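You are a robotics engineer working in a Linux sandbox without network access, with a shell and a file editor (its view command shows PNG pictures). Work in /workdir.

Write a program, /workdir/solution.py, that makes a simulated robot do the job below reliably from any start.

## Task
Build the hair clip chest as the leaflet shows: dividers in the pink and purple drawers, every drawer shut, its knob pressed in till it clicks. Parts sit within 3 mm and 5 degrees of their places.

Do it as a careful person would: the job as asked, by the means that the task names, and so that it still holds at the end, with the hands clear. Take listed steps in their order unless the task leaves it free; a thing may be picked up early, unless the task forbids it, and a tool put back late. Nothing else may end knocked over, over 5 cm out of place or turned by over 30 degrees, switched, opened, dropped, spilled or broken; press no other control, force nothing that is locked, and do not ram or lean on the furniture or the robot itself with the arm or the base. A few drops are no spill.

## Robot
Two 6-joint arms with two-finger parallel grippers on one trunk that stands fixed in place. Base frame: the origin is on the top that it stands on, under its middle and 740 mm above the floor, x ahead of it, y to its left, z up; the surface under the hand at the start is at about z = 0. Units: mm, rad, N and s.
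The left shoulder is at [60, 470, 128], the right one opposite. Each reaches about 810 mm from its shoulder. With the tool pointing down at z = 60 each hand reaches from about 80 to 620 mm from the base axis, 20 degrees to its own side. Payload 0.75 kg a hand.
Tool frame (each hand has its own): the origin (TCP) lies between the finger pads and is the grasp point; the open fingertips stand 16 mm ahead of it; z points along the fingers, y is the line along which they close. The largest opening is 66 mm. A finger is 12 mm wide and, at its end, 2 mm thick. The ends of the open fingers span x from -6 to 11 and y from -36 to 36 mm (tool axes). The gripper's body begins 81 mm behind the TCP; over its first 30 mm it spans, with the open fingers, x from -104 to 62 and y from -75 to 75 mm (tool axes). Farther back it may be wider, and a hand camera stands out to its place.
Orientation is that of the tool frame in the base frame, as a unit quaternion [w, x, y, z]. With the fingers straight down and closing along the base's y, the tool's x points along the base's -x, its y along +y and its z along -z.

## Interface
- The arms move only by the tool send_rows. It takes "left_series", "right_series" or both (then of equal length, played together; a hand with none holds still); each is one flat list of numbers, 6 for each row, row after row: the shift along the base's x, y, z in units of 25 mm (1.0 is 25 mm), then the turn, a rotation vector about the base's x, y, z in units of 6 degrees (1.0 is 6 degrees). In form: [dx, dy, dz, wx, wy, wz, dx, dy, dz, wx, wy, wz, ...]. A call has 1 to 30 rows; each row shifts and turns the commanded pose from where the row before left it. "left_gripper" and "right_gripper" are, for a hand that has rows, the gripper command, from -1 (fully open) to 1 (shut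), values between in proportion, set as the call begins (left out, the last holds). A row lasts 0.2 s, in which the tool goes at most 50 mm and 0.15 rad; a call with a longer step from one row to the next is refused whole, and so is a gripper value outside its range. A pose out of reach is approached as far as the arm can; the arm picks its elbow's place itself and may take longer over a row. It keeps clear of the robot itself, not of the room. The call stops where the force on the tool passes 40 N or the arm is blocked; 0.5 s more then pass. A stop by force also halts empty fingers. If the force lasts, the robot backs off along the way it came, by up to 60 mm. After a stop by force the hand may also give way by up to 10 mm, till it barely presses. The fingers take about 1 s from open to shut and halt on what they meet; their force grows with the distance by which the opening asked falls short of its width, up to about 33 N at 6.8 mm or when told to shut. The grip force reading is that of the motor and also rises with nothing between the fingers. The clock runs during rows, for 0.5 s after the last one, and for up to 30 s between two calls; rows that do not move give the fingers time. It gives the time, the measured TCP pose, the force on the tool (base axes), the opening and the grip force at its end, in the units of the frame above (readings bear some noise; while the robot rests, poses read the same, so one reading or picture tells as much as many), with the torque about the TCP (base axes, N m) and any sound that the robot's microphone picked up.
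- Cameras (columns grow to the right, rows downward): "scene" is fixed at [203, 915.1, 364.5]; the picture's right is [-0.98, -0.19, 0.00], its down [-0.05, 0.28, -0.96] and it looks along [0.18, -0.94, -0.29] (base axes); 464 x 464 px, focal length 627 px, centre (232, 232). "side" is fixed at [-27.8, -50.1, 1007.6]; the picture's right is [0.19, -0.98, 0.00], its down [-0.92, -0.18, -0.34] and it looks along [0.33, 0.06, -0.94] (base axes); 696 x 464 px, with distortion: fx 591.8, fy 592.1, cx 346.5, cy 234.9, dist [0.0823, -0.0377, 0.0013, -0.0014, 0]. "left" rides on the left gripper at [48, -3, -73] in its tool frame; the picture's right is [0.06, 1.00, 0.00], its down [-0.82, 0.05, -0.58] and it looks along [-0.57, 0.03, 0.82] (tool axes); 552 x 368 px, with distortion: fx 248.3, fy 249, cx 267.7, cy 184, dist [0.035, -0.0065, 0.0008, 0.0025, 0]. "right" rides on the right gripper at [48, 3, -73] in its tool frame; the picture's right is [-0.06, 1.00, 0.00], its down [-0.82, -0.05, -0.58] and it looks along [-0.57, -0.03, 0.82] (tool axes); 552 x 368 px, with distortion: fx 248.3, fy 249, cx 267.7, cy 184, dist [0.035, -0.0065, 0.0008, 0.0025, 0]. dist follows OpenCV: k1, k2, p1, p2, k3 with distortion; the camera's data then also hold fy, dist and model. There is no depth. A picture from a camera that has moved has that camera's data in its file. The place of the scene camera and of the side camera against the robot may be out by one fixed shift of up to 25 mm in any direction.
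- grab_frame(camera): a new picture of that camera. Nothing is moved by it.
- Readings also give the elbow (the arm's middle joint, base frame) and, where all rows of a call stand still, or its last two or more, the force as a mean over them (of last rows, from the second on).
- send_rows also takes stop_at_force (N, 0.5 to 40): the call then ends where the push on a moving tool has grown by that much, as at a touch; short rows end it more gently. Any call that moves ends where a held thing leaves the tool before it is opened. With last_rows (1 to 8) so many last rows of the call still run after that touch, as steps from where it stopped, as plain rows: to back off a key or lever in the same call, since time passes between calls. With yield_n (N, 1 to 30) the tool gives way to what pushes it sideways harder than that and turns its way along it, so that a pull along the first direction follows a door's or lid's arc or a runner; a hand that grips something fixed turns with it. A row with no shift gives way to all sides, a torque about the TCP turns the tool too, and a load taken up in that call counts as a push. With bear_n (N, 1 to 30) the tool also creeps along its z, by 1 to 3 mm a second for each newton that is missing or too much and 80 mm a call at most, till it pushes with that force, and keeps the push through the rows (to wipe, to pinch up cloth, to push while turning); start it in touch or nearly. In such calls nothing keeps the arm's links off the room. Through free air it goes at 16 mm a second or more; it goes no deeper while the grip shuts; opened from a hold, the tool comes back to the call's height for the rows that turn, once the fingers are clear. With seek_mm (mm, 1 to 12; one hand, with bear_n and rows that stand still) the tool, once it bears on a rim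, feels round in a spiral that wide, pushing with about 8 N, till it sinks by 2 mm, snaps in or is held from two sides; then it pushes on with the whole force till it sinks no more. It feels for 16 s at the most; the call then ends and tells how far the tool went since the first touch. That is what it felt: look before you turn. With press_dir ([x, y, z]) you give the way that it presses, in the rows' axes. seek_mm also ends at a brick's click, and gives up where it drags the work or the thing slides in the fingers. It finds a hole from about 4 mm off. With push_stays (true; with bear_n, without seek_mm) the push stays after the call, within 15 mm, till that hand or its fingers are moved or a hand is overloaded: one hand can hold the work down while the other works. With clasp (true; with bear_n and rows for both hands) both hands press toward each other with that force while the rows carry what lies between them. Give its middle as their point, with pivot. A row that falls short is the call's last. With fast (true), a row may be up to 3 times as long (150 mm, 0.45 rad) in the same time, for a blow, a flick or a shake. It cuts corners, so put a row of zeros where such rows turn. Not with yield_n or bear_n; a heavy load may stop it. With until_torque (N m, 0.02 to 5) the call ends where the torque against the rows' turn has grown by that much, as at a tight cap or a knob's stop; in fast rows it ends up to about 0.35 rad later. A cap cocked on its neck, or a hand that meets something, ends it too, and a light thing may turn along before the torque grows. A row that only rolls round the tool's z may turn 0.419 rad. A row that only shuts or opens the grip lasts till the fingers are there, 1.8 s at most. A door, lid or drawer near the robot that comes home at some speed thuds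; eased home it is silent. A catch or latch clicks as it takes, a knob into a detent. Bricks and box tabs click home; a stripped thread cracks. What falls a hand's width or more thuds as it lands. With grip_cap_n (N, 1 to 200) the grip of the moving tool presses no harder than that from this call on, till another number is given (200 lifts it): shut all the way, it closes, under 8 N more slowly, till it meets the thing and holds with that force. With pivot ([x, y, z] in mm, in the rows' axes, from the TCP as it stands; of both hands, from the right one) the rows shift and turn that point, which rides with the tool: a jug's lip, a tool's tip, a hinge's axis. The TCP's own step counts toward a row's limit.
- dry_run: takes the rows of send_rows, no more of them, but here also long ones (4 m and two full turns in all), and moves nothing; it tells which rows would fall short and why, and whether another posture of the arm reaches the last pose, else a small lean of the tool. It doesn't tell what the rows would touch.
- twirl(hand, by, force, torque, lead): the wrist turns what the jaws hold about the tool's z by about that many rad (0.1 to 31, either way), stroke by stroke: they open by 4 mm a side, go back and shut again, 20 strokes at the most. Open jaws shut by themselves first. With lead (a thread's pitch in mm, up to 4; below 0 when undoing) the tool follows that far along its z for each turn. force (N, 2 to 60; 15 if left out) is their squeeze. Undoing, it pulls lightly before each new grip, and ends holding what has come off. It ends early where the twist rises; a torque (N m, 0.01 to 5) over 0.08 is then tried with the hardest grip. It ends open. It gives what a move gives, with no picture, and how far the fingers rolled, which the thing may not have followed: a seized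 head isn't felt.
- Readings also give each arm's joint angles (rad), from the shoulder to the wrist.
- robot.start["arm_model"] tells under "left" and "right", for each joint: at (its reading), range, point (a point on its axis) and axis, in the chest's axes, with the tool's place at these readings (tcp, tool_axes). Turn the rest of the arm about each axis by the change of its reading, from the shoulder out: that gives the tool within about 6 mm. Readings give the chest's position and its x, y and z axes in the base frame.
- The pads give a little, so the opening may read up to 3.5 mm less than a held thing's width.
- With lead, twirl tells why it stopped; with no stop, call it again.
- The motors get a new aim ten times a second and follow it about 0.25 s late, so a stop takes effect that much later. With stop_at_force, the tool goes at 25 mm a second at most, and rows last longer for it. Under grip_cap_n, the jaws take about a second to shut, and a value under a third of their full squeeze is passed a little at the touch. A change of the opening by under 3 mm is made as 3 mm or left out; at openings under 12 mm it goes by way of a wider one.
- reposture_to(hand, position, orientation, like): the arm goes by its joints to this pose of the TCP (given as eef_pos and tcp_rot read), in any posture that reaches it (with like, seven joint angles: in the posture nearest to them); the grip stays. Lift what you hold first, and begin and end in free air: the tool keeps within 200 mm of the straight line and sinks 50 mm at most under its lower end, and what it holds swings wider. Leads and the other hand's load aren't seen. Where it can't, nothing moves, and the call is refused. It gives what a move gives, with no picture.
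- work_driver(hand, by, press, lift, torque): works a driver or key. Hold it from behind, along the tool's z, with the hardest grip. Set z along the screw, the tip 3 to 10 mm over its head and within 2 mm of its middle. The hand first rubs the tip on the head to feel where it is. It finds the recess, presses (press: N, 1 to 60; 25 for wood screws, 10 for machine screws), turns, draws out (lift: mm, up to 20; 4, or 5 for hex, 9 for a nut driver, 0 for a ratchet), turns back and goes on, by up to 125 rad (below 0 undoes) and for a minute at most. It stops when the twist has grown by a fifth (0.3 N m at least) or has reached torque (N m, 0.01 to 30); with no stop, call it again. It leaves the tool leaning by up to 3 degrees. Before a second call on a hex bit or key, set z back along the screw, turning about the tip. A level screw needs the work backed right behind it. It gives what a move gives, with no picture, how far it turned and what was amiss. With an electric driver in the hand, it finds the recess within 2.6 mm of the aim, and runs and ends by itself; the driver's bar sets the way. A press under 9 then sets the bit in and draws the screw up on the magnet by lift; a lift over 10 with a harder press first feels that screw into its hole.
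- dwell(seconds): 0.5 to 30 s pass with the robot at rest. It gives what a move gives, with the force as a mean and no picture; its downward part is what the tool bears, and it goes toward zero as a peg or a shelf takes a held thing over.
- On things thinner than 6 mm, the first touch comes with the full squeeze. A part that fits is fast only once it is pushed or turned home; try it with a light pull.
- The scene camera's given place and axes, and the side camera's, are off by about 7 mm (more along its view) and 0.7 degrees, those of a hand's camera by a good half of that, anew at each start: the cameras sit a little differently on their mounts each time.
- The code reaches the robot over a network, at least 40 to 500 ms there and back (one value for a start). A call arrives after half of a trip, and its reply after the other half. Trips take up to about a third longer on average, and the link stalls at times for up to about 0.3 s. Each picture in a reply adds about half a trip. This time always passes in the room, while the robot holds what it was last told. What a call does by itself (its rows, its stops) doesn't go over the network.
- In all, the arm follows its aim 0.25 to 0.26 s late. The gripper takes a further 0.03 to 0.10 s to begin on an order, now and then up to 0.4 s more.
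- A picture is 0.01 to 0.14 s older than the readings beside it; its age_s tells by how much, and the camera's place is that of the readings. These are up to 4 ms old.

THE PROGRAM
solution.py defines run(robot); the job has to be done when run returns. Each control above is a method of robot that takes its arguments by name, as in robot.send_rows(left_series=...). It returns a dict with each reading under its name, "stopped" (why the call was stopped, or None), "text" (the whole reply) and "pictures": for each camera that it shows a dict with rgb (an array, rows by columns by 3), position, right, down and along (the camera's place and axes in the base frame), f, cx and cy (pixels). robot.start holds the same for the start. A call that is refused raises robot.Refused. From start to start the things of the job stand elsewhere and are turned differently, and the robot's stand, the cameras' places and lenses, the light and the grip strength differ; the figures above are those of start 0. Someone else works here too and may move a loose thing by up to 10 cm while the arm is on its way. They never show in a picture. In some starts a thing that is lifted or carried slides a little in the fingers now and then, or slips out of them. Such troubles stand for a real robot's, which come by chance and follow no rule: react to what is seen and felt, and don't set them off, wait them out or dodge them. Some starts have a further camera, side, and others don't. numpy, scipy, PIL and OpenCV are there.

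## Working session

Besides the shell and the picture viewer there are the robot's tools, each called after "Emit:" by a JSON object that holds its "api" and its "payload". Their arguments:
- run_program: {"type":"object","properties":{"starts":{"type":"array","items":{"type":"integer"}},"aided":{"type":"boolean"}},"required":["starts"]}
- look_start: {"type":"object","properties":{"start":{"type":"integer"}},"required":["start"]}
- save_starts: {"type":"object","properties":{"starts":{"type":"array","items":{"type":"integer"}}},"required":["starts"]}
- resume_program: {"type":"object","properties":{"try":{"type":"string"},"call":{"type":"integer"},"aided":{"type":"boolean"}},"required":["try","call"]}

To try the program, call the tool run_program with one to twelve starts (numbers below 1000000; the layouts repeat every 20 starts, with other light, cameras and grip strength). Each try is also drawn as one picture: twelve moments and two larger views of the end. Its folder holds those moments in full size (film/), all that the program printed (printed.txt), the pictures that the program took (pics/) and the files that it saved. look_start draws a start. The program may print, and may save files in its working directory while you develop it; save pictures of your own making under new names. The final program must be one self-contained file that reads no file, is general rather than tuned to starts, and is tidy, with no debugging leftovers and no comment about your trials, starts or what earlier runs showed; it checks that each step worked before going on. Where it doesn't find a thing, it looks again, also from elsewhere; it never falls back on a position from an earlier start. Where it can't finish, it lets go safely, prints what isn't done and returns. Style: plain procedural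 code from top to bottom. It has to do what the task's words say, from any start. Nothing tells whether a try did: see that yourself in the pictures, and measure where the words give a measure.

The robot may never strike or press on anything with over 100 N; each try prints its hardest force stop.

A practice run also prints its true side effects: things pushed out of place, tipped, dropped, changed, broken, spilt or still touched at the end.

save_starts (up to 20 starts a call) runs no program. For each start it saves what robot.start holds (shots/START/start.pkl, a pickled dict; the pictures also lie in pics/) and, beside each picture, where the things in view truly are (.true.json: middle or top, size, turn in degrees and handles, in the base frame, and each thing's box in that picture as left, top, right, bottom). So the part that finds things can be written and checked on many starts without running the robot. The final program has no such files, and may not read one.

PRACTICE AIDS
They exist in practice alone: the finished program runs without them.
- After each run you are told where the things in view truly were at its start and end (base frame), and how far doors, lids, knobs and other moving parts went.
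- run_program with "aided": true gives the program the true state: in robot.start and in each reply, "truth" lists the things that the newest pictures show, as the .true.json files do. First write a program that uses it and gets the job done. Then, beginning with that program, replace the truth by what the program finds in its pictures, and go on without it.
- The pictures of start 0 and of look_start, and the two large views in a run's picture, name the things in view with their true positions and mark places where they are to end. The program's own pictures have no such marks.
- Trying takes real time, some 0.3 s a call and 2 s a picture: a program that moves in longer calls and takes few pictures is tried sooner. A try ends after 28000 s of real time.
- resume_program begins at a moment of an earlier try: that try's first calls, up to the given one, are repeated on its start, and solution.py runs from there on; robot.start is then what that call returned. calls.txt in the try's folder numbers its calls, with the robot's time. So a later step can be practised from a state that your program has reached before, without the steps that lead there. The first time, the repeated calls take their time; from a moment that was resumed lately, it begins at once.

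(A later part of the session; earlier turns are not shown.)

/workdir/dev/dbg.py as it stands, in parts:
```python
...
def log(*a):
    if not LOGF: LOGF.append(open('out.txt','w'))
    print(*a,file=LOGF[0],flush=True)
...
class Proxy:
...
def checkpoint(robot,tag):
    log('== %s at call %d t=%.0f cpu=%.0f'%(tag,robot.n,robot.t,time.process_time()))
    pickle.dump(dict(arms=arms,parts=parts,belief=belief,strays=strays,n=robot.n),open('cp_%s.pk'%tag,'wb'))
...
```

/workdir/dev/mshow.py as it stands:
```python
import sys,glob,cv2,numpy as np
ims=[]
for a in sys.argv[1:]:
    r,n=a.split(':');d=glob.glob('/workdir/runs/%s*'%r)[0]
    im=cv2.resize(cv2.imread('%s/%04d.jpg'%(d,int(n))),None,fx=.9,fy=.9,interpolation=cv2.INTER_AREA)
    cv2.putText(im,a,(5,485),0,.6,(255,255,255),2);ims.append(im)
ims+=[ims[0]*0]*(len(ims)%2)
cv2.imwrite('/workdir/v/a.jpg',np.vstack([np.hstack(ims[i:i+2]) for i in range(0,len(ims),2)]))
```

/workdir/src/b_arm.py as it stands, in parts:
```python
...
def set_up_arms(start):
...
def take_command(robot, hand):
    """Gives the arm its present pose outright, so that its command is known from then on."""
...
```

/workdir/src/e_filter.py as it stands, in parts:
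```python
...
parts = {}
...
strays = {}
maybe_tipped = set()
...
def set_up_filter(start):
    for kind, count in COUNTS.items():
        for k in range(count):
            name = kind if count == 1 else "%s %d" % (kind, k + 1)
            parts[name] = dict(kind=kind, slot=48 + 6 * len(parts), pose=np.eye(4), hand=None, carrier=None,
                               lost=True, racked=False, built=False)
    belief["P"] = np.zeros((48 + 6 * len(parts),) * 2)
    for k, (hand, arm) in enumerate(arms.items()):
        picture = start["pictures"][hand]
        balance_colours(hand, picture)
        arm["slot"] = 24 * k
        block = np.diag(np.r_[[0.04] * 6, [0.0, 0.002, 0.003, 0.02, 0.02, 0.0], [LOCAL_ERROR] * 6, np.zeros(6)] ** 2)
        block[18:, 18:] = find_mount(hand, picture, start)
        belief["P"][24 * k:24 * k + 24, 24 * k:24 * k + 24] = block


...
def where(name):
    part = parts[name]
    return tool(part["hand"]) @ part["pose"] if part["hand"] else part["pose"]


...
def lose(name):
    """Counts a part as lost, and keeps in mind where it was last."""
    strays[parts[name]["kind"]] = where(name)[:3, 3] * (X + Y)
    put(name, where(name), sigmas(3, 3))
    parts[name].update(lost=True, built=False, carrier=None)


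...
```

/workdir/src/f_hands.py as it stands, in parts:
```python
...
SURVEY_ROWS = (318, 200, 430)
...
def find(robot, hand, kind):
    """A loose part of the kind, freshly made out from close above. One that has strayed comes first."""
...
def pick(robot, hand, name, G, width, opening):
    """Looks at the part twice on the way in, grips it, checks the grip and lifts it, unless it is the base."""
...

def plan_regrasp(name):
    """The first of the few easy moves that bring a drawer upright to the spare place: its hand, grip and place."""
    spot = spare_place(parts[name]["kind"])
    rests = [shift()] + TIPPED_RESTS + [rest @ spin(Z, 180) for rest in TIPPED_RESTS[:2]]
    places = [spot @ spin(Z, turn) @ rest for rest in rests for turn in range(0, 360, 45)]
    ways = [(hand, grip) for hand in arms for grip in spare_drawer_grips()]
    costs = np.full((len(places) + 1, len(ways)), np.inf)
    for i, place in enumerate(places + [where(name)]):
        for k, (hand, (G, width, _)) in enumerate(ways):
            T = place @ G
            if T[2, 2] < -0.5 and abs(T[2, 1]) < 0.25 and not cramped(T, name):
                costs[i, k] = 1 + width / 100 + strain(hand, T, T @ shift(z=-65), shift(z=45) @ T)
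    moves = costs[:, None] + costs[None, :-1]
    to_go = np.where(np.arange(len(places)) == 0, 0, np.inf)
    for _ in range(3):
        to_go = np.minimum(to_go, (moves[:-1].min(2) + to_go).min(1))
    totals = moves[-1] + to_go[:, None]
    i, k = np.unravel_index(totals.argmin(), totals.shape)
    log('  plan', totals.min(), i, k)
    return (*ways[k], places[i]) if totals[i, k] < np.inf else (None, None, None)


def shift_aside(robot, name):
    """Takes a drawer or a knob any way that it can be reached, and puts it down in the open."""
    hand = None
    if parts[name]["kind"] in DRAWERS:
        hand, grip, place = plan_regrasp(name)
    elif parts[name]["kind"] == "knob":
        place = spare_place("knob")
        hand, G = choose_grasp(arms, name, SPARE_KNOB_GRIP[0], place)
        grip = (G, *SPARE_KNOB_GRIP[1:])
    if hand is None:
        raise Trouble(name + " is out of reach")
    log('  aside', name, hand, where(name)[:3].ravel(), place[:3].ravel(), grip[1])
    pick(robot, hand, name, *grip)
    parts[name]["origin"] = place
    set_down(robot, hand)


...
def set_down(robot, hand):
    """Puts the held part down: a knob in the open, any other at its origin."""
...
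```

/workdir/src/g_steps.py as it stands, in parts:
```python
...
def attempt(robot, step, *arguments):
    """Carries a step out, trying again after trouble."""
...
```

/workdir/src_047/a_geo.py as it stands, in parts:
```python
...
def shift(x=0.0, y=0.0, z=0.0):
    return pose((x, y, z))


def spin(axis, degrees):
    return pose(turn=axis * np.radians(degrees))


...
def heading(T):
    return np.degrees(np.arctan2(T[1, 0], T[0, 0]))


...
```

```bash
cd /workdir && cat > dev/x7.py <<'EOF'
CASES={0:(4,(180,-200,0),20),1:(1,(180,-220,0),130),2:(2,(190,-260,0),200),3:(3,(170,-180,0),300),4:(5,(180,-240,0),60),5:(0,(180,-240,0),75)}
def code(T): return 0 if T[2,2]>.7 else 3 if T[2,2]<-.7 else (1 if T[2,1]<0 else 4) if abs(T[2,1])>.7 else (2 if T[2,0]<0 else 5)
def run(robot):
    global spare_place
    robot=Proxy(robot);set_up_arms(robot.start);set_up_filter(robot.start)
    for h in arms: take_command(robot,h)
    attempt(robot,survey,SURVEY_ROWS[:1]);attempt(robot,place_base)
    case=int(robot.start['pictures']['left']['rgb'].sum())
    import os
    case=int(os.getcwd().split('start')[-1])%6 if 'start' in os.getcwd() else case%6
    target,xyz,yaw=CASES[case];log('CASE',case,os.getcwd());print('CASE',case)
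    s=open('/workdir/src/f_hands.py').read();s=s[s.index('def plan_regrasp'):s.index('def shift_aside')].replace('plan_regrasp','plan_bad').replace('== 0, 0','== %d, 0'%(8*target))
    exec(s,globals())
    keepf=spare_place;spare_place=lambda kind:shift(*xyz)@spin(Z,yaw)
    maybe_tipped.add('purple')
    for k in range(4):
        name=find(robot,'right','purple');log('FOUND',code(where(name)),where(name)[:3,3],heading(where(name)))
        if k and code(where(name))==target: break
        hand,grip,place=plan_bad(name);log('PLAN',hand,grip[1],code(place))
        pick(robot,hand,name,*grip);parts[name]['origin']=place;set_down(robot,hand)
    spare_place=keepf;lose(name);strays.clear();maybe_tipped.clear()
    checkpoint(robot,'tipped')
    for side in (-1,1):
        d=attempt(robot,put_drawer,'purple','base',side);attempt(robot,shut_drawer,d,'base',side);checkpoint(robot,'d%d'%side)
    attempt(robot,clear_hands)
EOF
bash dev/mk.sh x7
```

```text
(no output)
```

Emit:
{"api": "run_program", "payload": {"starts": [0,1,2,3,4,5]}}

```text
start 0: the program ran to its end; ended at 495 s after 196 calls; force stops 0; side effects: none; picture: runs/049_start0/film.png
truly, at the start (base frame, mm): clip chest base middle [416.0, 26.0, 32.0], turned 11.0 degrees; chest tier middle [307.0, 385.0, 27.0], turned -90.0 degrees; chest tier middle [439.0, 385.0, 27.0], turned -90.0 degrees; chest top middle [454.0, 228.0, 22.0], turned -90.0 degrees; purple chest drawer middle [428.0, -230.0, 21.0], turned -90.0 degrees; white drawer divider middle [366.0, 283.0, 19.0], turned 0.0 degrees; purple chest drawer middle [308.0, -144.0, 21.0], turned -90.0 degrees; white drawer divider middle [366.0, 248.0, 19.0], turned 0.0 degrees; green chest drawer middle [308.0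, -316.0, 21.0], turned -90.0 degrees; green chest drawer middle [428.0, -144.0, 21.0], turned -90.0 degrees; pink chest drawer middle [308.0, -230.0, 21.0], turned -90.0 degrees; white drawer divider middle [366.0, 213.0, 19.0], turned 0.0 degrees; pink chest drawer middle [428.0, -316.0, 21.0], turned -90.0 degrees; white drawer divider middle [366.0, 178.0, 19.0], turned 0.0 degrees; drawer knob middle [275.0, 270.0, 16.0], turned 90.0 degrees; drawer knob middle [275.0, 230.0, 16.0], turned 90.0 degrees
truly, at the end (base frame, mm): clip chest base middle [345.0, -1.0, 32.0], turned -89.0 degrees; chest tier middle [307.0, 385.0, 27.0], turned -90.0 degrees; chest tier middle [439.0, 385.0, 27.0], turned -90.0 degrees; chest top middle [454.0, 228.0, 22.0], turned -90.0 degrees; purple chest drawer middle [343.0, 31.0, 39.0], turned -89.0 degrees; white drawer divider middle [366.0, 283.0, 19.0], turned 0.0 degrees; purple chest drawer middle [344.0, -32.0, 39.0], turned -89.0 degrees; white drawer divider middle [366.0, 248.0, 19.0], turned 0.0 degrees; green chest drawer middle [308.0, -316.0, 21.0], turned -90.0 degrees; green chest drawer middle [428.0, -144.0, 21.0], turned -90.0 degrees; pink chest drawer middle [308.0, -230.0, 21.0], turned -90.0 degrees; white drawer divider middle [366.0, 213.0, 19.0], turned 0.0 degrees; pink chest drawer middle [428.0, -316.0, 21.0], turned -90.0 degrees; white drawer divider middle [366.0, 178.0, 19.0], turned 0.0 degrees; drawer knob middle [275.0, 270.0, 16.0], turned 90.0 degrees; drawer knob middle [275.0, 230.0, 16.0], turned 90.0 degrees
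CASE 0

start 1: the program crashed; ended at 146 s after 48 calls; force stops 0; side effects: none; picture: runs/049_start1/film.png
truly, at the start (base frame, mm): clip chest base middle [383.0, 27.0, 32.0], turned -76.0 degrees; chest tier middle [307.0, 385.0, 27.0], turned -90.0 degrees; chest tier middle [439.0, 385.0, 27.0], turned -90.0 degrees; chest top middle [454.0, 228.0, 22.0], turned -90.0 degrees; purple chest drawer middle [431.0, -227.0, 21.0], turned -89.0 degrees; white drawer divider middle [366.0, 283.0, 19.0], turned 0.0 degrees; purple chest drawer middle [309.0, -143.0, 21.0], turned -89.0 degrees; white drawer divider middle [366.0, 248.0, 19.0], turned 0.0 degrees; green chest drawer middle [312.0, -315.0, 21.0], turned -89.0 degrees; green chest drawer middle [429.0, -141.0, 21.0], turned -89.0 degrees; pink chest drawer middle [311.0, -229.0, 21.0], turned -89.0 degrees; white drawer divider middle [366.0, 213.0, 19.0], turned 0.0 degrees; pink chest drawer middle [432.0, -313.0, 21.0], turned -89.0 degrees; white drawer divider middle [366.0, 178.0, 19.0], turned 0.0 degrees; drawer knob middle [275.0, 270.0, 16.0], turned 90.0 degrees; drawer knob middle [275.0, 230.0, 16.0], turned 90.0 degrees
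truly, at the end (base frame, mm): clip chest base middle [341.0, -1.0, 32.0], turned -90.0 degrees; chest tier middle [307.0, 385.0, 27.0], turned -90.0 degrees; chest tier middle [439.0, 385.0, 27.0], turned -90.0 degrees; chest top middle [454.0, 228.0, 22.0], turned -90.0 degrees; purple chest drawer middle [431.0, -227.0, 21.0], turned -89.0 degrees; white drawer divider middle [366.0, 283.0, 19.0], turned 0.0 degrees; purple chest drawer middle [309.0, -143.0, 21.0], turned -89.0 degrees; white drawer divider middle [366.0, 248.0, 19.0], turned 0.0 degrees; green chest drawer middle [312.0, -315.0, 21.0], turned -89.0 degrees; green chest drawer middle [429.0, -141.0, 21.0], turned -89.0 degrees; pink chest drawer middle [311.0, -229.0, 21.0], turned -89.0 degrees; white drawer divider middle [366.0, 213.0, 19.0], turned 0.0 degrees; pink chest drawer middle [432.0, -313.0, 21.0], turned -89.0 degrees; white drawer divider middle [366.0, 178.0, 19.0], turned 0.0 degrees; drawer knob middle [275.0, 270.0, 16.0], turned 90.0 degrees; drawer knob middle [275.0, 230.0, 16.0], turned 90.0 degrees
CASE 1
Traceback (most recent call last):
  File "solution.py", line 2160, in run
    pick(robot,hand,name,*grip);parts[name]['origin']=place;set_down(robot,hand)
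    ~~~~^^^^^^^^^^^^^^^^^^^^^^^
  File "solution.py", line 1400, in pick
    must_see(robot, hand, name)
    ~~~~~~~~^^^^^^^^^^^^^^^^^^^
  File "solution.py", line 1317, in must_see
    raise Trouble(name + " is not where it was")
<run_path>.Trouble: purple 1 is not where it was

start 2: the program ran to its end; ended at 661 s after 227 calls; force stops 0; side effects: none; picture: runs/049_start2/film.png
truly, at the start (base frame, mm): clip chest base middle [370.0, 22.0, 32.0], turned -113.0 degrees; chest tier middle [307.0, 385.0, 27.0], turned -90.0 degrees; chest tier middle [439.0, 385.0, 27.0], turned -90.0 degrees; chest top middle [454.0, 228.0, 22.0], turned -90.0 degrees; purple chest drawer middle [439.0, -238.0, 21.0], turned -90.0 degrees; white drawer divider middle [366.0, 283.0, 19.0], turned 0.0 degrees; purple chest drawer middle [319.0, -152.0, 21.0], turned -90.0 degrees; white drawer divider middle [366.0, 248.0, 19.0], turned 0.0 degrees; green chest drawer middle [319.0, -324.0, 21.0], turned -90.0 degrees; green chest drawer middle [439.0, -152.0, 21.0], turned -90.0 degrees; pink chest drawer middle [319.0, -238.0, 21.0], turned -90.0 degrees; white drawer divider middle [366.0, 213.0, 19.0], turned 0.0 degrees; pink chest drawer middle [439.0, -324.0, 21.0], turned -90.0 degrees; white drawer divider middle [366.0, 178.0, 19.0], turned 0.0 degrees; drawer knob middle [275.0, 270.0, 16.0], turned 90.0 degrees; drawer knob middle [275.0, 230.0, 16.0], turned 90.0 degrees
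truly, at the end (base frame, mm): clip chest base middle [348.0, -1.0, 32.0], turned -91.0 degrees; chest tier middle [307.0, 385.0, 27.0], turned -90.0 degrees; chest tier middle [439.0, 385.0, 27.0], turned -90.0 degrees; chest top middle [454.0, 228.0, 22.0], turned -90.0 degrees; purple chest drawer middle [346.0, 31.0, 39.0], turned -91.0 degrees; white drawer divider middle [366.0, 283.0, 19.0], turned 0.0 degrees; purple chest drawer middle [346.0, -32.0, 39.0], turned -91.0 degrees; white drawer divider middle [366.0, 248.0, 19.0], turned 0.0 degrees; green chest drawer middle [319.0, -324.0, 21.0], turned -90.0 degrees; green chest drawer middle [439.0, -152.0, 21.0], turned -90.0 degrees; pink chest drawer middle [319.0, -238.0, 21.0], turned -90.0 degrees; white drawer divider middle [366.0, 213.0, 19.0], turned 0.0 degrees; pink chest drawer middle [439.0, -324.0, 21.0], turned -90.0 degrees; white drawer divider middle [366.0, 178.0, 19.0], turned 0.0 degrees; drawer knob middle [275.0, 270.0, 16.0], turned 90.0 degrees; drawer knob middle [275.0, 230.0, 16.0], turned 90.0 degrees
CASE 2

start 3: the program ran to its end; ended at 651 s after 241 calls; force stops 0; side effects: none; picture: runs/049_start3/film.png
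truly, at the start (base frame, mm): clip chest base middle [403.0, 19.0, 32.0], turned -83.0 degrees; chest tier middle [307.0, 385.0, 27.0], turned -90.0 degrees; chest tier middle [439.0, 385.0, 27.0], turned -90.0 degrees; chest top middle [454.0, 228.0, 22.0], turned -90.0 degrees; purple chest drawer middle [426.0, -240.0, 21.0], turned -95.0 degrees; white drawer divider middle [366.0, 283.0, 19.0], turned 0.0 degrees; purple chest drawer middle [314.0, -144.0, 21.0], turned -95.0 degrees; white drawer divider middle [366.0, 248.0, 19.0], turned 0.0 degrees; green chest drawer middle [299.0, -315.0, 21.0], turned -95.0 degrees; green chest drawer middle [434.0, -154.0, 21.0], turned -95.0 degrees; pink chest drawer middle [307.0, -230.0, 21.0], turned -95.0 degrees; white drawer divider middle [366.0, 213.0, 19.0], turned 0.0 degrees; pink chest drawer middle [419.0, -326.0, 21.0], turned -95.0 degrees; white drawer divider middle [366.0, 178.0, 19.0], turned 0.0 degrees; drawer knob middle [275.0, 270.0, 16.0], turned 90.0 degrees; drawer knob middle [275.0, 230.0, 16.0], turned 90.0 degrees
truly, at the end (base frame, mm): clip chest base middle [347.0, -5.0, 32.0], turned -90.0 degrees; chest tier middle [307.0, 385.0, 27.0], turned -90.0 degrees; chest tier middle [439.0, 385.0, 27.0], turned -90.0 degrees; chest top middle [454.0, 228.0, 22.0], turned -90.0 degrees; purple chest drawer middle [345.0, 26.0, 39.0], turned -90.0 degrees; white drawer divider middle [366.0, 283.0, 19.0], turned 0.0 degrees; purple chest drawer middle [345.0, -36.0, 39.0], turned -90.0 degrees; white drawer divider middle [366.0, 248.0, 19.0], turned 0.0 degrees; green chest drawer middle [299.0, -315.0, 21.0], turned -95.0 degrees; green chest drawer middle [434.0, -154.0, 21.0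], turned -95.0 degrees; pink chest drawer middle [307.0, -230.0, 21.0], turned -95.0 degrees; white drawer divider middle [366.0, 213.0, 19.0], turned 0.0 degrees; pink chest drawer middle [419.0, -326.0, 21.0], turned -95.0 degrees; white drawer divider middle [366.0, 178.0, 19.0], turned 0.0 degrees; drawer knob middle [275.0, 270.0, 16.0], turned 90.0 degrees; drawer knob middle [275.0, 230.0, 16.0], turned 90.0 degrees
CASE 3

start 4: the program ran to its end; ended at 590 s after 227 calls; force stops 0; side effects: none; picture: runs/049_start4/film.png
truly, at the start (base frame, mm): clip chest base middle [401.0, 36.0, 32.0], turned -166.0 degrees; chest tier middle [307.0, 385.0, 27.0], turned -90.0 degrees; chest tier middle [439.0, 385.0, 27.0], turned -90.0 degrees; chest top middle [454.0, 228.0, 22.0], turned -90.0 degrees; purple chest drawer middle [435.0, -258.0, 21.0], turned -88.0 degrees; white drawer divider middle [366.0, 283.0, 19.0], turned 0.0 degrees; purple chest drawer middle [312.0, -176.0, 21.0], turned -88.0 degrees; white drawer divider middle [366.0, 248.0, 19.0], turned 0.0 degrees; green chest drawer middle [318.0, -348.0, 21.0], turned -88.0 degrees; green chest drawer middle [432.0, -172.0, 21.0], turned -88.0 degrees; pink chest drawer middle [315.0, -262.0, 21.0], turned -88.0 degrees; white drawer divider middle [366.0, 213.0, 19.0], turned 0.0 degrees; pink chest drawer middle [438.0, -344.0, 21.0], turned -88.0 degrees; white drawer divider middle [366.0, 178.0, 19.0], turned 0.0 degrees; drawer knob middle [275.0, 270.0, 16.0], turned 90.0 degrees; drawer knob middle [275.0, 230.0, 16.0], turned 90.0 degrees
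truly, at the end (base frame, mm): clip chest base middle [345.0, -1.0, 32.0], turned -90.0 degrees; chest tier middle [307.0, 385.0, 27.0], turned -90.0 degrees; chest tier middle [439.0, 385.0, 27.0], turned -90.0 degrees; chest top middle [454.0, 228.0, 22.0], turned -90.0 degrees; purple chest drawer middle [343.0, 30.0, 39.0], turned -90.0 degrees; white drawer divider middle [366.0, 283.0, 19.0], turned 0.0 degrees; purple chest drawer middle [344.0, -32.0, 39.0], turned -90.0 degrees; white drawer divider middle [366.0, 248.0, 19.0], turned 0.0 degrees; green chest drawer middle [318.0, -348.0, 21.0], turned -88.0 degrees; green chest drawer middle [432.0, -172.0, 21.0], turned -88.0 degrees; pink chest drawer middle [315.0, -262.0, 21.0], turned -88.0 degrees; white drawer divider middle [366.0, 213.0, 19.0], turned 0.0 degrees; pink chest drawer middle [438.0, -344.0, 21.0], turned -88.0 degrees; white drawer divider middle [366.0, 178.0, 19.0], turned 0.0 degrees; drawer knob middle [275.0, 270.0, 16.0], turned 90.0 degrees; drawer knob middle [275.0, 230.0, 16.0], turned 90.0 degrees
CASE 4

start 5: the program ran to its end; ended at 439 s after 155 calls; force stops 0; side effects: none; picture: runs/049_start5/film.png
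truly, at the start (base frame, mm): clip chest base middle [362.0, 29.0, 32.0], turned -142.0 degrees; chest tier middle [307.0, 385.0, 27.0], turned -90.0 degrees; chest tier middle [439.0, 385.0, 27.0], turned -90.0 degrees; chest top middle [454.0, 228.0, 22.0], turned -90.0 degrees; purple chest drawer middle [434.0, -249.0, 21.0], turned -87.0 degrees; white drawer divider middle [366.0, 283.0, 19.0], turned 0.0 degrees; purple chest drawer middle [309.0, -170.0, 21.0], turned -87.0 degrees; white drawer divider middle [366.0, 248.0, 19.0], turned 0.0 degrees; green chest drawer middle [319.0, -342.0, 21.0], turned -87.0 degrees; green chest drawer middle [429.0, -163.0, 21.0], turned -87.0 degrees; pink chest drawer middle [314.0, -256.0, 21.0], turned -87.0 degrees; white drawer divider middle [366.0, 213.0, 19.0], turned 0.0 degrees; pink chest drawer middle [439.0, -335.0, 21.0], turned -87.0 degrees; white drawer divider middle [366.0, 178.0, 19.0], turned 0.0 degrees; drawer knob middle [275.0, 270.0, 16.0], turned 90.0 degrees; drawer knob middle [275.0, 230.0, 16.0], turned 90.0 degrees
truly, at the end (base frame, mm): clip chest base middle [355.0, -3.0, 32.0], turned -90.0 degrees; chest tier middle [307.0, 385.0, 27.0], turned -90.0 degrees; chest tier middle [439.0, 385.0, 27.0], turned -90.0 degrees; chest top middle [454.0, 228.0, 22.0], turned -90.0 degrees; purple chest drawer middle [353.0, 28.0, 39.0], turned -90.0 degrees; white drawer divider middle [366.0, 283.0, 19.0], turned 0.0 degrees; purple chest drawer middle [353.0, -34.0, 39.0], turned -90.0 degrees; white drawer divider middle [366.0, 248.0, 19.0], turned 0.0 degrees; green chest drawer middle [319.0, -342.0, 21.0], turned -87.0 degrees; green chest drawer middle [429.0, -163.0, 21.0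], turned -87.0 degrees; pink chest drawer middle [314.0, -256.0, 21.0], turned -87.0 degrees; white drawer divider middle [366.0, 213.0, 19.0], turned 0.0 degrees; pink chest drawer middle [439.0, -335.0, 21.0], turned -87.0 degrees; white drawer divider middle [366.0, 178.0, 19.0], turned 0.0 degrees; drawer knob middle [275.0, 270.0, 16.0], turned 90.0 degrees; drawer knob middle [275.0, 230.0, 16.0], turned 90.0 degrees
CASE 5
```

```bash
cd /workdir; ls runs | tail -8; for s in 0 1 2 3 4 5; do echo "--- $s"; grep "CASE\|FOUND\|PLAN\|aside\|  plan\|TROUBLE\|^== \|pick miss\|STOP\|TEXT" runs/049_start$s/out.txt | cut -c1-170; done; tail -12 runs/049_start1/out.txt | grep -v "fr [di]"
```

```text
047_start138
047_start139
049_start0
049_start1
049_start2
049_start3
049_start4
049_start5
--- 0
  pick miss base [-0.59 -0.18 -0.02  0.2  -0.04 -0.16]
CASE 0 /workdir/runs/049_start0
FOUND 0 [ 306.17 -142.84    4.16] -89.8284545622894
  plan 3.885242032595249 32 105
PLAN right 56 4
  pick miss purple 1 [ 0.11  0.69  0.4   0.06 -0.2  -0.11]
FOUND 4 [ 188.15 -217.97   47.03] -160.195612683217
== tipped at call 61 t=181 cpu=49
  pick miss purple 1 [-0.03 -0.16  0.08 -0.03 -0.06 -0.02]
== d-1 at call 86 t=236 cpu=53
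  plan 6.093597692997669 6 106
  aside purple 2 right [  -0.94   -0.     -0.34  187.69   -0.34   -0.      0.94 -218.04   -0.      1.      0.     45.97] [ -1.     0.01   0.   192.58  -0.01  -1.    -0.  
  pick miss purple 2 [-0.36 -0.1  -0.27 -0.11 -0.01 -0.14]
  pick miss purple 2 [ 0.05 -0.09 -0.04 -0.02 -0.1   0.15]
== d1 at call 195 t=491 cpu=85
--- 1
  pick miss base [-0.44 -0.21 -0.03  0.05 -0.14  0.19]
CASE 1 /workdir/runs/049_start1
FOUND 0 [ 310.59 -140.38    9.16] -88.15766539916594
  plan 6.8300702568162 15 75
PLAN right 56 1
--- 2
  pick miss base [ 0.42 -0.09 -0.2  -0.08  0.03 -0.01]
CASE 2 /workdir/runs/049_start2
FOUND 0 [ 320.29 -151.92    3.99] -89.4604426837483
  plan 4.586030684297484 2 71
PLAN right 6 0
  pick miss purple 1 [-0.06  0.05 -0.11  0.06  0.14 -0.08]
FOUND 0 [ 192.09 -259.07   -0.05] -70.15746233496968
  plan 2.466030684297484 16 85
PLAN right 6 2
  pick miss purple 1 [ 0.21  0.06 -0.12 -0.04  0.19 -0.1 ]
FOUND 2 [ 206.26 -253.25   29.22] -166.2840740197133
== tipped at call 82 t=272 cpu=67
  pick miss purple 1 [-0.45 -0.43  0.43 -0.27  0.14  0.01]
== d-1 at call 108 t=338 cpu=70
  plan 4.778163886294496 3 85
  aside purple 2 right [   0.      0.35   -0.94  206.19   -0.     -0.94   -0.35 -254.34   -1.      0.     -0.     28.09] [  0.71  -0.71   0.   197.9    0.71   0.71  -0.  
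  pick miss purple 2 [ 0.29  0.   -0.31 -0.3   0.04 -0.36]
  pick miss purple 2 [-0.61 -0.26 -0.35 -0.25  0.22  0.3 ]
== d1 at call 226 t=656 cpu=106
--- 3
  pick miss base [-0.7  -0.89 -0.82  0.24 -0.01 -0.17]
CASE 3 /workdir/runs/049_start3
FOUND 0 [ 316.57 -140.57    4.18] -94.26896536087885
  plan 6.43180174089707 11 75
PLAN right 56 1
  pick miss purple 1 [-0.09  0.57 -0.37 -0.16 -0.02  0.17]
FOUND 1 [ 187.34 -185.06   45.71] 74.9689608548971
  plan 3.3118017408970704 24 93
PLAN right 56 3
  pick miss purple 1 [-0.62 -0.33  0.25 -0.05  0.    0.16]
FOUND 3 [ 169.31 -181.16   33.93] -60.1135682795377
== tipped at call 80 t=235 cpu=61
  pick miss purple 1 [-0.14 -0.03 -0.27 -0.2  -0.04 -0.14]
== d-1 at call 107 t=296 cpu=65
  plan 9.249021001403467 9 93
  aside purple 2 right [  -0.5     0.87   -0.    169.53    0.87    0.5    -0.   -181.18   -0.     -0.     -1.     33.45] [  0.72  -0.     0.7  184.78  -0.7   -0.     0.72
  pick miss purple 2 [-0.61  0.13 -0.05 -0.04 -0.2   0.04]
  plan 5.923233085663134 6 21
  aside purple 2 left [  0.7   -0.     0.71 185.97  -0.71   0.     0.7  -12.71  -0.    -1.    -0.    45.72] [ -1.     0.01   0.   196.48  -0.01  -1.     0.    -2.6    0. 
  pick miss purple 2 [-0.73 -0.31 -0.02 -0.04 -0.04  0.31]
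  pick miss purple 2 [-0.33  0.35  0.27  0.35 -0.33 -0.07]
== d1 at call 240 t=646 cpu=111
--- 4
  pick miss base [-0.42 -0.6   0.28  0.04  0.21 -0.07]
CASE 4 /workdir/runs/049_start4
FOUND 0 [ 314.24 -175.37    3.5 ] -88.15971455832727
  plan 4.24 2 66
PLAN right 6 0
  pick miss purple 1 [ 0.48 -0.62 -0.15  0.15  0.06 -0.03]
FOUND 0 [ 179.64 -240.37   -1.37] 150.0738126942738
  plan 2.12 40 104
PLAN right 6 5
  pick miss purple 1 [ 0.29 -0.58  0.14 -0.09 -0.12 -0.11]
FOUND 5 [ 171.72 -256.13   27.84] 97.63083254877482
== tipped at call 85 t=263 cpu=64
  pick miss purple 1 [-0.21 -0.2   0.28  0.07  0.03  0.03]
== d-1 at call 114 t=327 cpu=68
  plan 2.747644119401614 0 104
  aside purple 2 right [  -0.      0.87    0.5   172.26    0.     -0.5     0.87 -256.73    1.      0.     -0.     27.49] [  0.     1.    -0.   197.73  -1.     0.     0.  
  pick miss purple 2 [-0.27 -0.51 -0.4  -0.16  0.13  0.07]
  pick miss purple 2 [-0.9  -0.06 -0.11  0.11  0.47 -0.16]
== d1 at call 226 t=586 cpu=101
--- 5
  pick miss base [ 0.3  -0.64 -0.77 -0.06 -0.15 -0.1 ]
CASE 5 /workdir/runs/049_start5
FOUND 0 [ 301.04 -168.23    3.63] -86.5862028175313
  plan 2.12 0 68
PLAN right 6 0
  pick miss purple 1 [ 0.45  0.43  0.32 -0.04  0.18  0.1 ]
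FOUND 0 [ 179.88 -241.38   -0.7 ] 74.96928468252914
== tipped at call 64 t=206 cpu=51
  pick miss purple 1 [0.2  0.4  0.67 0.07 0.09 0.09]
== d-1 at call 100 t=292 cpu=54
  pick miss purple 2 [-0.04  0.7   0.37  0.09  0.03  0.14]
== d1 at call 154 t=433 cpu=63
    [44 r] purple 2 s-1 q0.68 n62 chi10 [ 2.75  6.95 -2.07  0.72  0.38  0.12]
FOUND 0 [ 310.59 -140.38    9.16] -88.15766539916594
  plan 6.8300702568162 15 75
PLAN right 56 1
    [46 r] purple 1 s0 q0.82 n69 chi96 [-2.56  2.95 12.88  1.51  0.09 -2.16]
    [46 r] purple 1 s3 q0.82 n69 chi97 [-2.55  2.99 12.87  1.51  0.12 -2.22]
    [46 r] purple 1 s9 q0.82 n69 chi97 [-2.55  2.99 12.87  1.51  0.12 -2.22]
    [48 r] purple 1 s0 q0.79 n62 chi79 [-1.11  6.12 10.65  2.01  0.1  -1.9 ]
    [48 r] purple 1 s3 q0.82 n71 chi92 [-1.69  2.86 12.55  1.5  -0.05 -2.2 ]
    [48 r] purple 1 s9 q0.77 n61 chi84 [-1.44  4.87 11.44  1.77  0.29 -2.07]
```

```bash
cd /workdir && grep -v "fr [di]" runs/049_start1/out.txt | tail -22 | head -14; ls runs/049_start1/*.jpg | tail -6; python3 dev/mshow.py 049_start1:40 049_start1:44 049_start1:46 049_start1:48
```

```text
    [27 l] base s0 q0.90 n212 chi6 [ 0.92 -3.46  0.65  0.14  0.02 -0.08]
    [30 l] base s0 q0.89 n162 chi0 [ 0.12 -0.03  0.18  0.03  0.06 -0.  ]
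    settle [-0.47 -0.21 -0.03]
  pick miss base [-0.44 -0.21 -0.03  0.05 -0.14  0.19]
  base [ 1.13 -1.69 -6.55] 1 left
    [41 l] base s-1 q0.77 n155 chi4 [-0.    0.09 -0.15 -0.62  0.14  0.  ]
  base end [1.64 0.31 0.08] [346.31   0.9    0.08] -89.60161876560912
CASE 1 /workdir/runs/049_start1
    [44 r] purple 1 s0 q0.74 n135 chi141 [ -2.07 -11.06  10.32  -1.63   0.58  -0.44]
    [44 r] purple 1 s-1 q0.74 n140 chi35 [ 4.29  4.47 19.14  0.18 -0.09  0.  ]
    [44 r] purple 1 s-1 q0.74 n140 chi35 [ 2.92  4.47 19.15  0.17 -0.09  0.18]
    [44 r] purple 1 s-1 q0.74 n133 chi21 [-1.84 -1.98  8.45 -1.33  0.37 -0.01]
    [44 r] purple 2 s-1 q0.68 n62 chi10 [ 2.75  6.95 -2.07  0.72  0.38  0.12]
FOUND 0 [ 310.59 -140.38    9.16] -88.15766539916594
runs/049_start1/0027.jpg
runs/049_start1/0030.jpg
runs/049_start1/0041.jpg
runs/049_start1/0044.jpg
runs/049_start1/0046.jpg
runs/049_start1/0048.jpg[ WARN:0@0.008] global loadsave.cpp:275 findDecoder imread_('/workdir/runs/049_start1/0040.jpg'): can't open/read file: check file path/integrity
Traceback (most recent call last):
  File "/workdir/dev/mshow.py", line 5, in <module>
    im=cv2.resize(cv2.imread('%s/%04d.jpg'%(d,int(n))),None,fx=.9,fy=.9,interpolation=cv2.INTER_AREA)
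cv2.error: OpenCV(4.12.0) /io/opencv/modules/imgproc/src/resize.cpp:4208: error: (-215:Assertion failed) !ssize.empty() in function 'resize'
```

View /workdir/v/a.jpg

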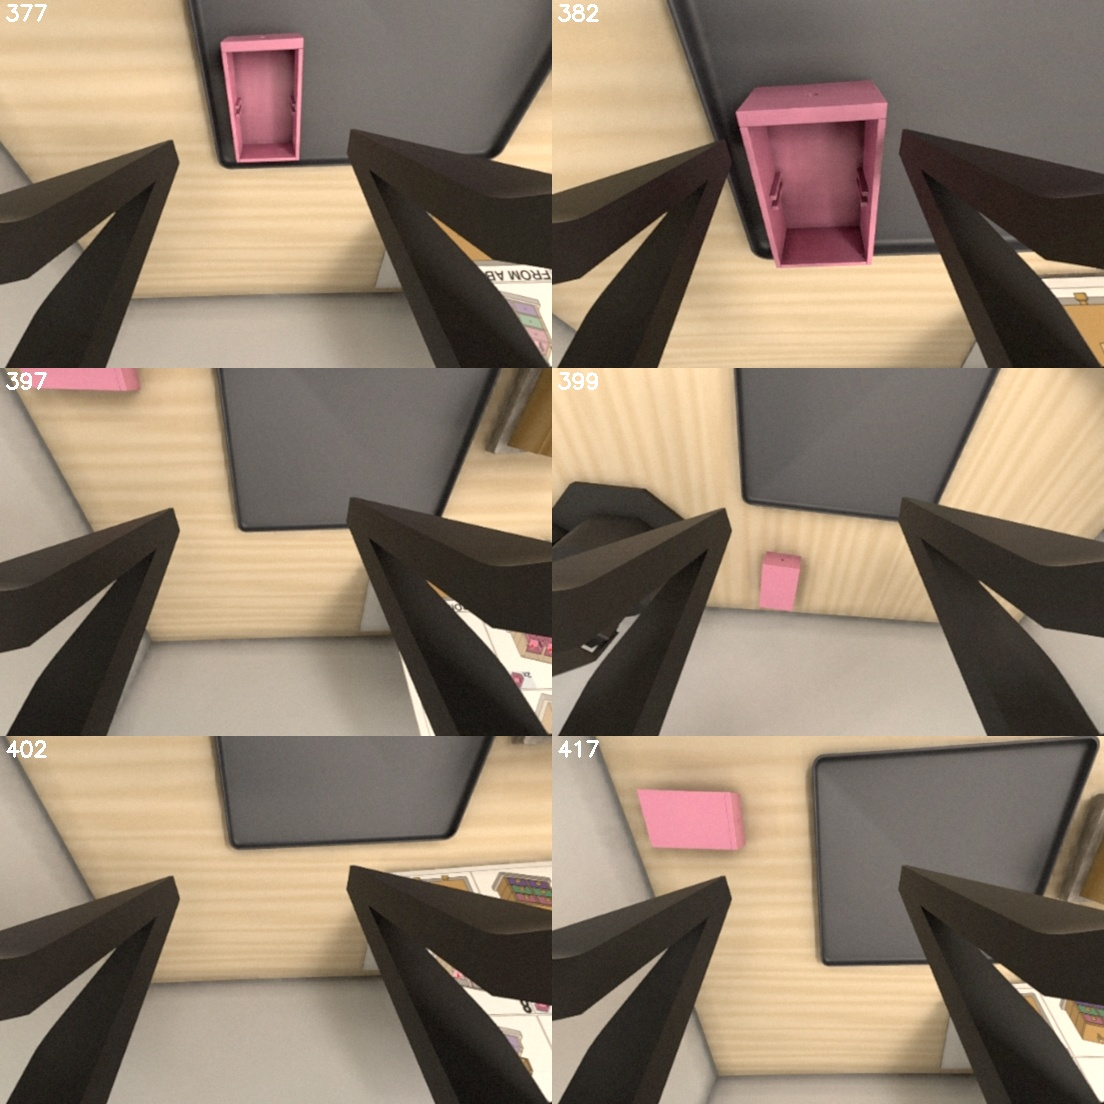

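```bash
cd /workdir && python3 dev/mshow.py 049_start1:23 049_start1:44 049_start1:46 049_start1:48; grep -v "fr [di]" runs/049_start1/out.txt | grep " r\] " | head -30
```

```text
    [13 r] base s0 q0.74 n91 chi12 [ 12.1   45.58 -14.2    4.7   -2.25  -1.03]
    [13 r] purple 1 s0 q0.41 n46 chi353 [  1.55 -13.    11.48   3.82  -3.29  -2.34]
    [13 r] green 1 s-1 q0.81 n71 chi75 [ -4.53 -10.83  16.82  -0.68  -0.35   0.22]
    [13 r] green 1 s-1 q0.81 n71 chi75 [ -4.53 -10.61  16.82  -0.69  -0.35   0.28]
    [13 r] green 1 s-1 q0.80 n71 chi75 [ -4.63 -12.41  16.77  -0.67  -0.34   0.02]
    [13 r] green 1 s-1 q0.80 n70 chi74 [ -3.29 -12.19  16.73  -0.66  -0.34  -0.24]
    [13 r] green 1 s-1 q0.72 n60 chi73 [ 3.06 12.92 15.59  1.86  0.32 -0.46]
    [13 r] green 1 s-1 q0.68 n66 chi7 [6.1  2.55 7.24 1.23 0.02 0.07]
    [13 r] green 2 s-1 q0.63 n56 chi12 [ 7.26 -6.86  3.26 -1.42 -0.33  1.36]
    [15 r] purple 1 s0 q0.60 n74 chi84 [-7.81 -3.08 17.61 -0.84  1.66  0.21]
    [15 r] green 1 s0 q0.39 n46 chi4 [ 2.67 -3.36 -0.69  0.03  0.63  0.08]
    [15 r] green 2 s0 q0.65 n56 chi41 [12.98 -2.09 -0.2   0.88  0.09 -0.24]
    [15 r] purple 2 s-1 q0.95 n98 chi57 [-0.97 -7.35 16.33  0.01 -0.04 -0.01]
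    [15 r] purple 2 s-1 q0.95 n98 chi57 [ 0.21 -6.4  16.33  0.01 -0.03 -0.01]
    [15 r] purple 2 s-1 q0.95 n98 chi57 [-0.94 -7.43 16.33  0.01 -0.04 -0.01]
    [15 r] purple 2 s-1 q0.95 n98 chi57 [-0.99 -7.36 16.33  0.01 -0.05  0.  ]
    [15 r] purple 2 s-1 q0.95 n97 chi57 [ -0.49 -12.64  16.31   0.03  -0.05   1.77]
    [15 r] purple 2 s-1 q0.95 n97 chi57 [  0.54 -16.61  16.3    0.04  -0.03   0.07]
    [15 r] purple 2 s-1 q0.80 n79 chi57 [ 0.99  7.32 16.44 -0.03  0.03 -0.  ]
    [15 r] purple 2 s-1 q0.80 n79 chi57 [-0.19  6.37 16.45 -0.03  0.02 -0.  ]
    [15 r] purple 2 s-1 q0.80 n79 chi57 [ 1.02  7.33 16.44 -0.03  0.03  0.  ]
    [15 r] purple 2 s-1 q0.80 n79 chi57 [ 0.97  7.4  16.44 -0.03  0.03 -0.  ]
    [15 r] purple 2 s-1 q0.80 n79 chi57 [ 0.52 12.6  16.42 -0.05  0.03  1.78]
    [15 r] purple 2 s-1 q0.80 n79 chi57 [-0.52 16.57 16.41 -0.06  0.02  0.08]
    [15 r] pink 1 s-1 q0.98 n114 chi66 [-1.09 -0.7  18.21 -0.02  0.04 -0.  ]
    [15 r] pink 1 s-1 q0.98 n114 chi67 [ 0.44 -3.95 18.2  -0.01  0.05  0.01]
    [15 r] pink 1 s-1 q0.72 n77 chi1 [ 1.57 -3.2   0.96  0.22  0.14 -0.01]
    [15 r] pink 2 s-1 q0.76 n68 chi11 [-1.89 -7.54  6.03  0.12  0.24  0.37]
    [17 r] purple 1 s0 q0.27 n34 chi23 [ 10.4  -13.54  -5.2   -0.83  -0.68   0.  ]
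    [17 r] green 1 s0 q0.32 n33 chi12 [ 2.64 -5.49 -7.34  0.27  0.7   0.01]
```

View /workdir/v/a.jpg

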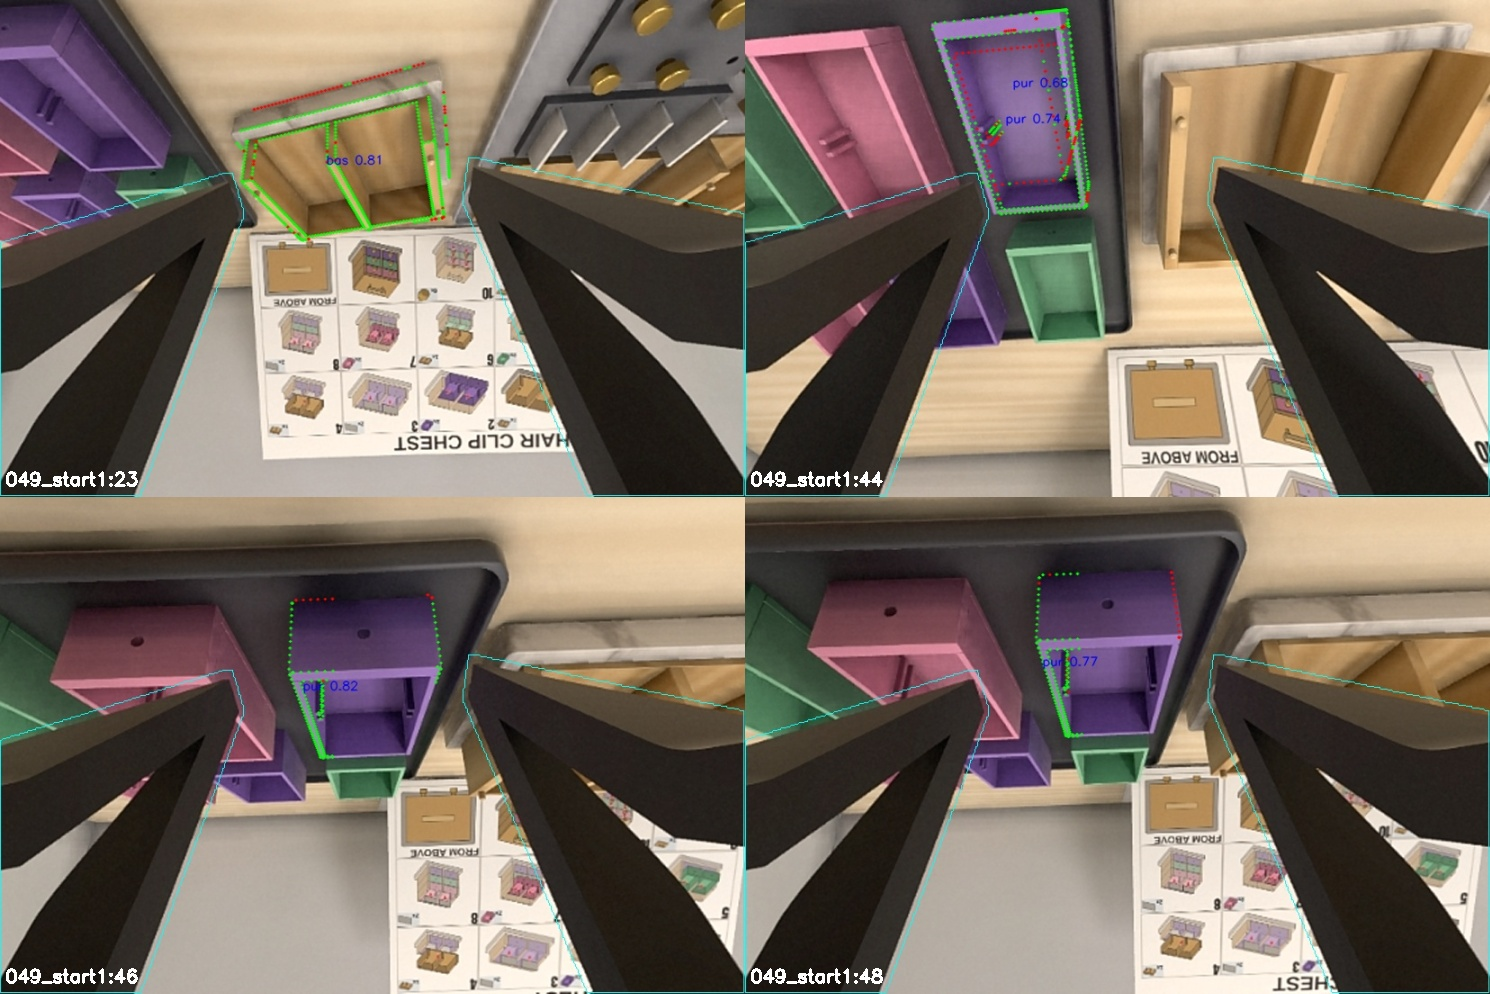

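```bash
cd /workdir && grep -v "fr [di]" runs/049_start1/out.txt | head -16 | cut -c1-120; python3 dev/mshow.py 049_start1:10 049_start1:13; python3 - <<'EOF'
import glob,re
for d in sorted(glob.glob('/workdir/runs/04[1269]_*')):
    try: t=open(d+'/out.txt').read()
    except: continue
    r=sorted({(int(n),h,nm) for n,h,nm,q,s,c in re.findall(r'\[(\d+) ([lr])\] (.*?) s-1 q([\d.]+) n(\d+) chi(\d+)',t) if float(q)>.84 and int(c)>30 and int(s)>40})
    if r: print(d[14:],r)
EOF
```

```text
    [6 l] tier 1 s-1 q0.92 n147 chi2 [-0.05  0.07 -0.53  1.46  2.26  0.03]
    [6 l] tier 2 s-1 q0.83 n108 chi1 [ 15.86 -10.63  -1.15  -0.31  -0.34  -0.18]
    [6 l] top s-1 q0.71 n43 chi442 [-14.43  25.8   30.21  -6.93   0.42   0.37]
    [6 l] top s-1 q0.68 n31 chi1324 [-20.62   2.91 -56.18  11.99   5.51  -0.16]
    [6 l] divider 1 s-1 q0.82 n14 chi0 [-0.99 -0.26  0.38 -0.01 -0.01 -1.14]
    [6 l] knob 1 s-1 q0.97 n7 chi0 [-0.45  0.62  0.02  0.   -0.01  0.15]
    [6 l] knob 2 s-1 q0.93 n7 chi1 [-0.38  0.13 -0.05  0.01  0.   -0.1 ]
    [6 l] knob 3 s-1 q0.90 n7 chi1 [ 0.48 -0.21 -0.16  0.    0.    0.26]
    [6 l] knob 4 s-1 q0.89 n6 chi1 [ 0.31  0.72 -0.11 -0.01  0.    0.09]
    [6 l] knob 5 s-1 q0.83 n6 chi1 [ 0.4   0.44 -0.15 -0.01 -0.01 -0.06]
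    [6 l] knob 6 s-1 q0.70 n6 chi1 [-0.15  0.1  -2.64  4.5  -0.02  0.03]
    [8 l] tier 1 s0 q0.91 n144 chi3 [-0.64  1.67 -1.63 -0.34 -0.1   0.02]
    [8 l] top s-1 q0.94 n66 chi1 [-0.03  0.54  0.95 -0.18  0.12  0.01]
    [8 l] divider 2 s-1 q0.88 n14 chi1 [-2.34  0.38  0.67  0.01 -0.01  0.52]
    [8 l] divider 3 s-1 q0.81 n13 chi1 [-0.49  0.46  0.63  0.03 -0.01 -1.27]
    [8 l] divider 4 s-1 q0.81 n12 chi5 [-1.5   0.9   0.54 -0.03 -0.01  0.27]
042_start90 [(6, 'l', 'top')]
046_start117 [(13, 'r', 'tier 2')]
049_start1 [(15, 'r', 'pink 1'), (15, 'r', 'purple 2')]
```

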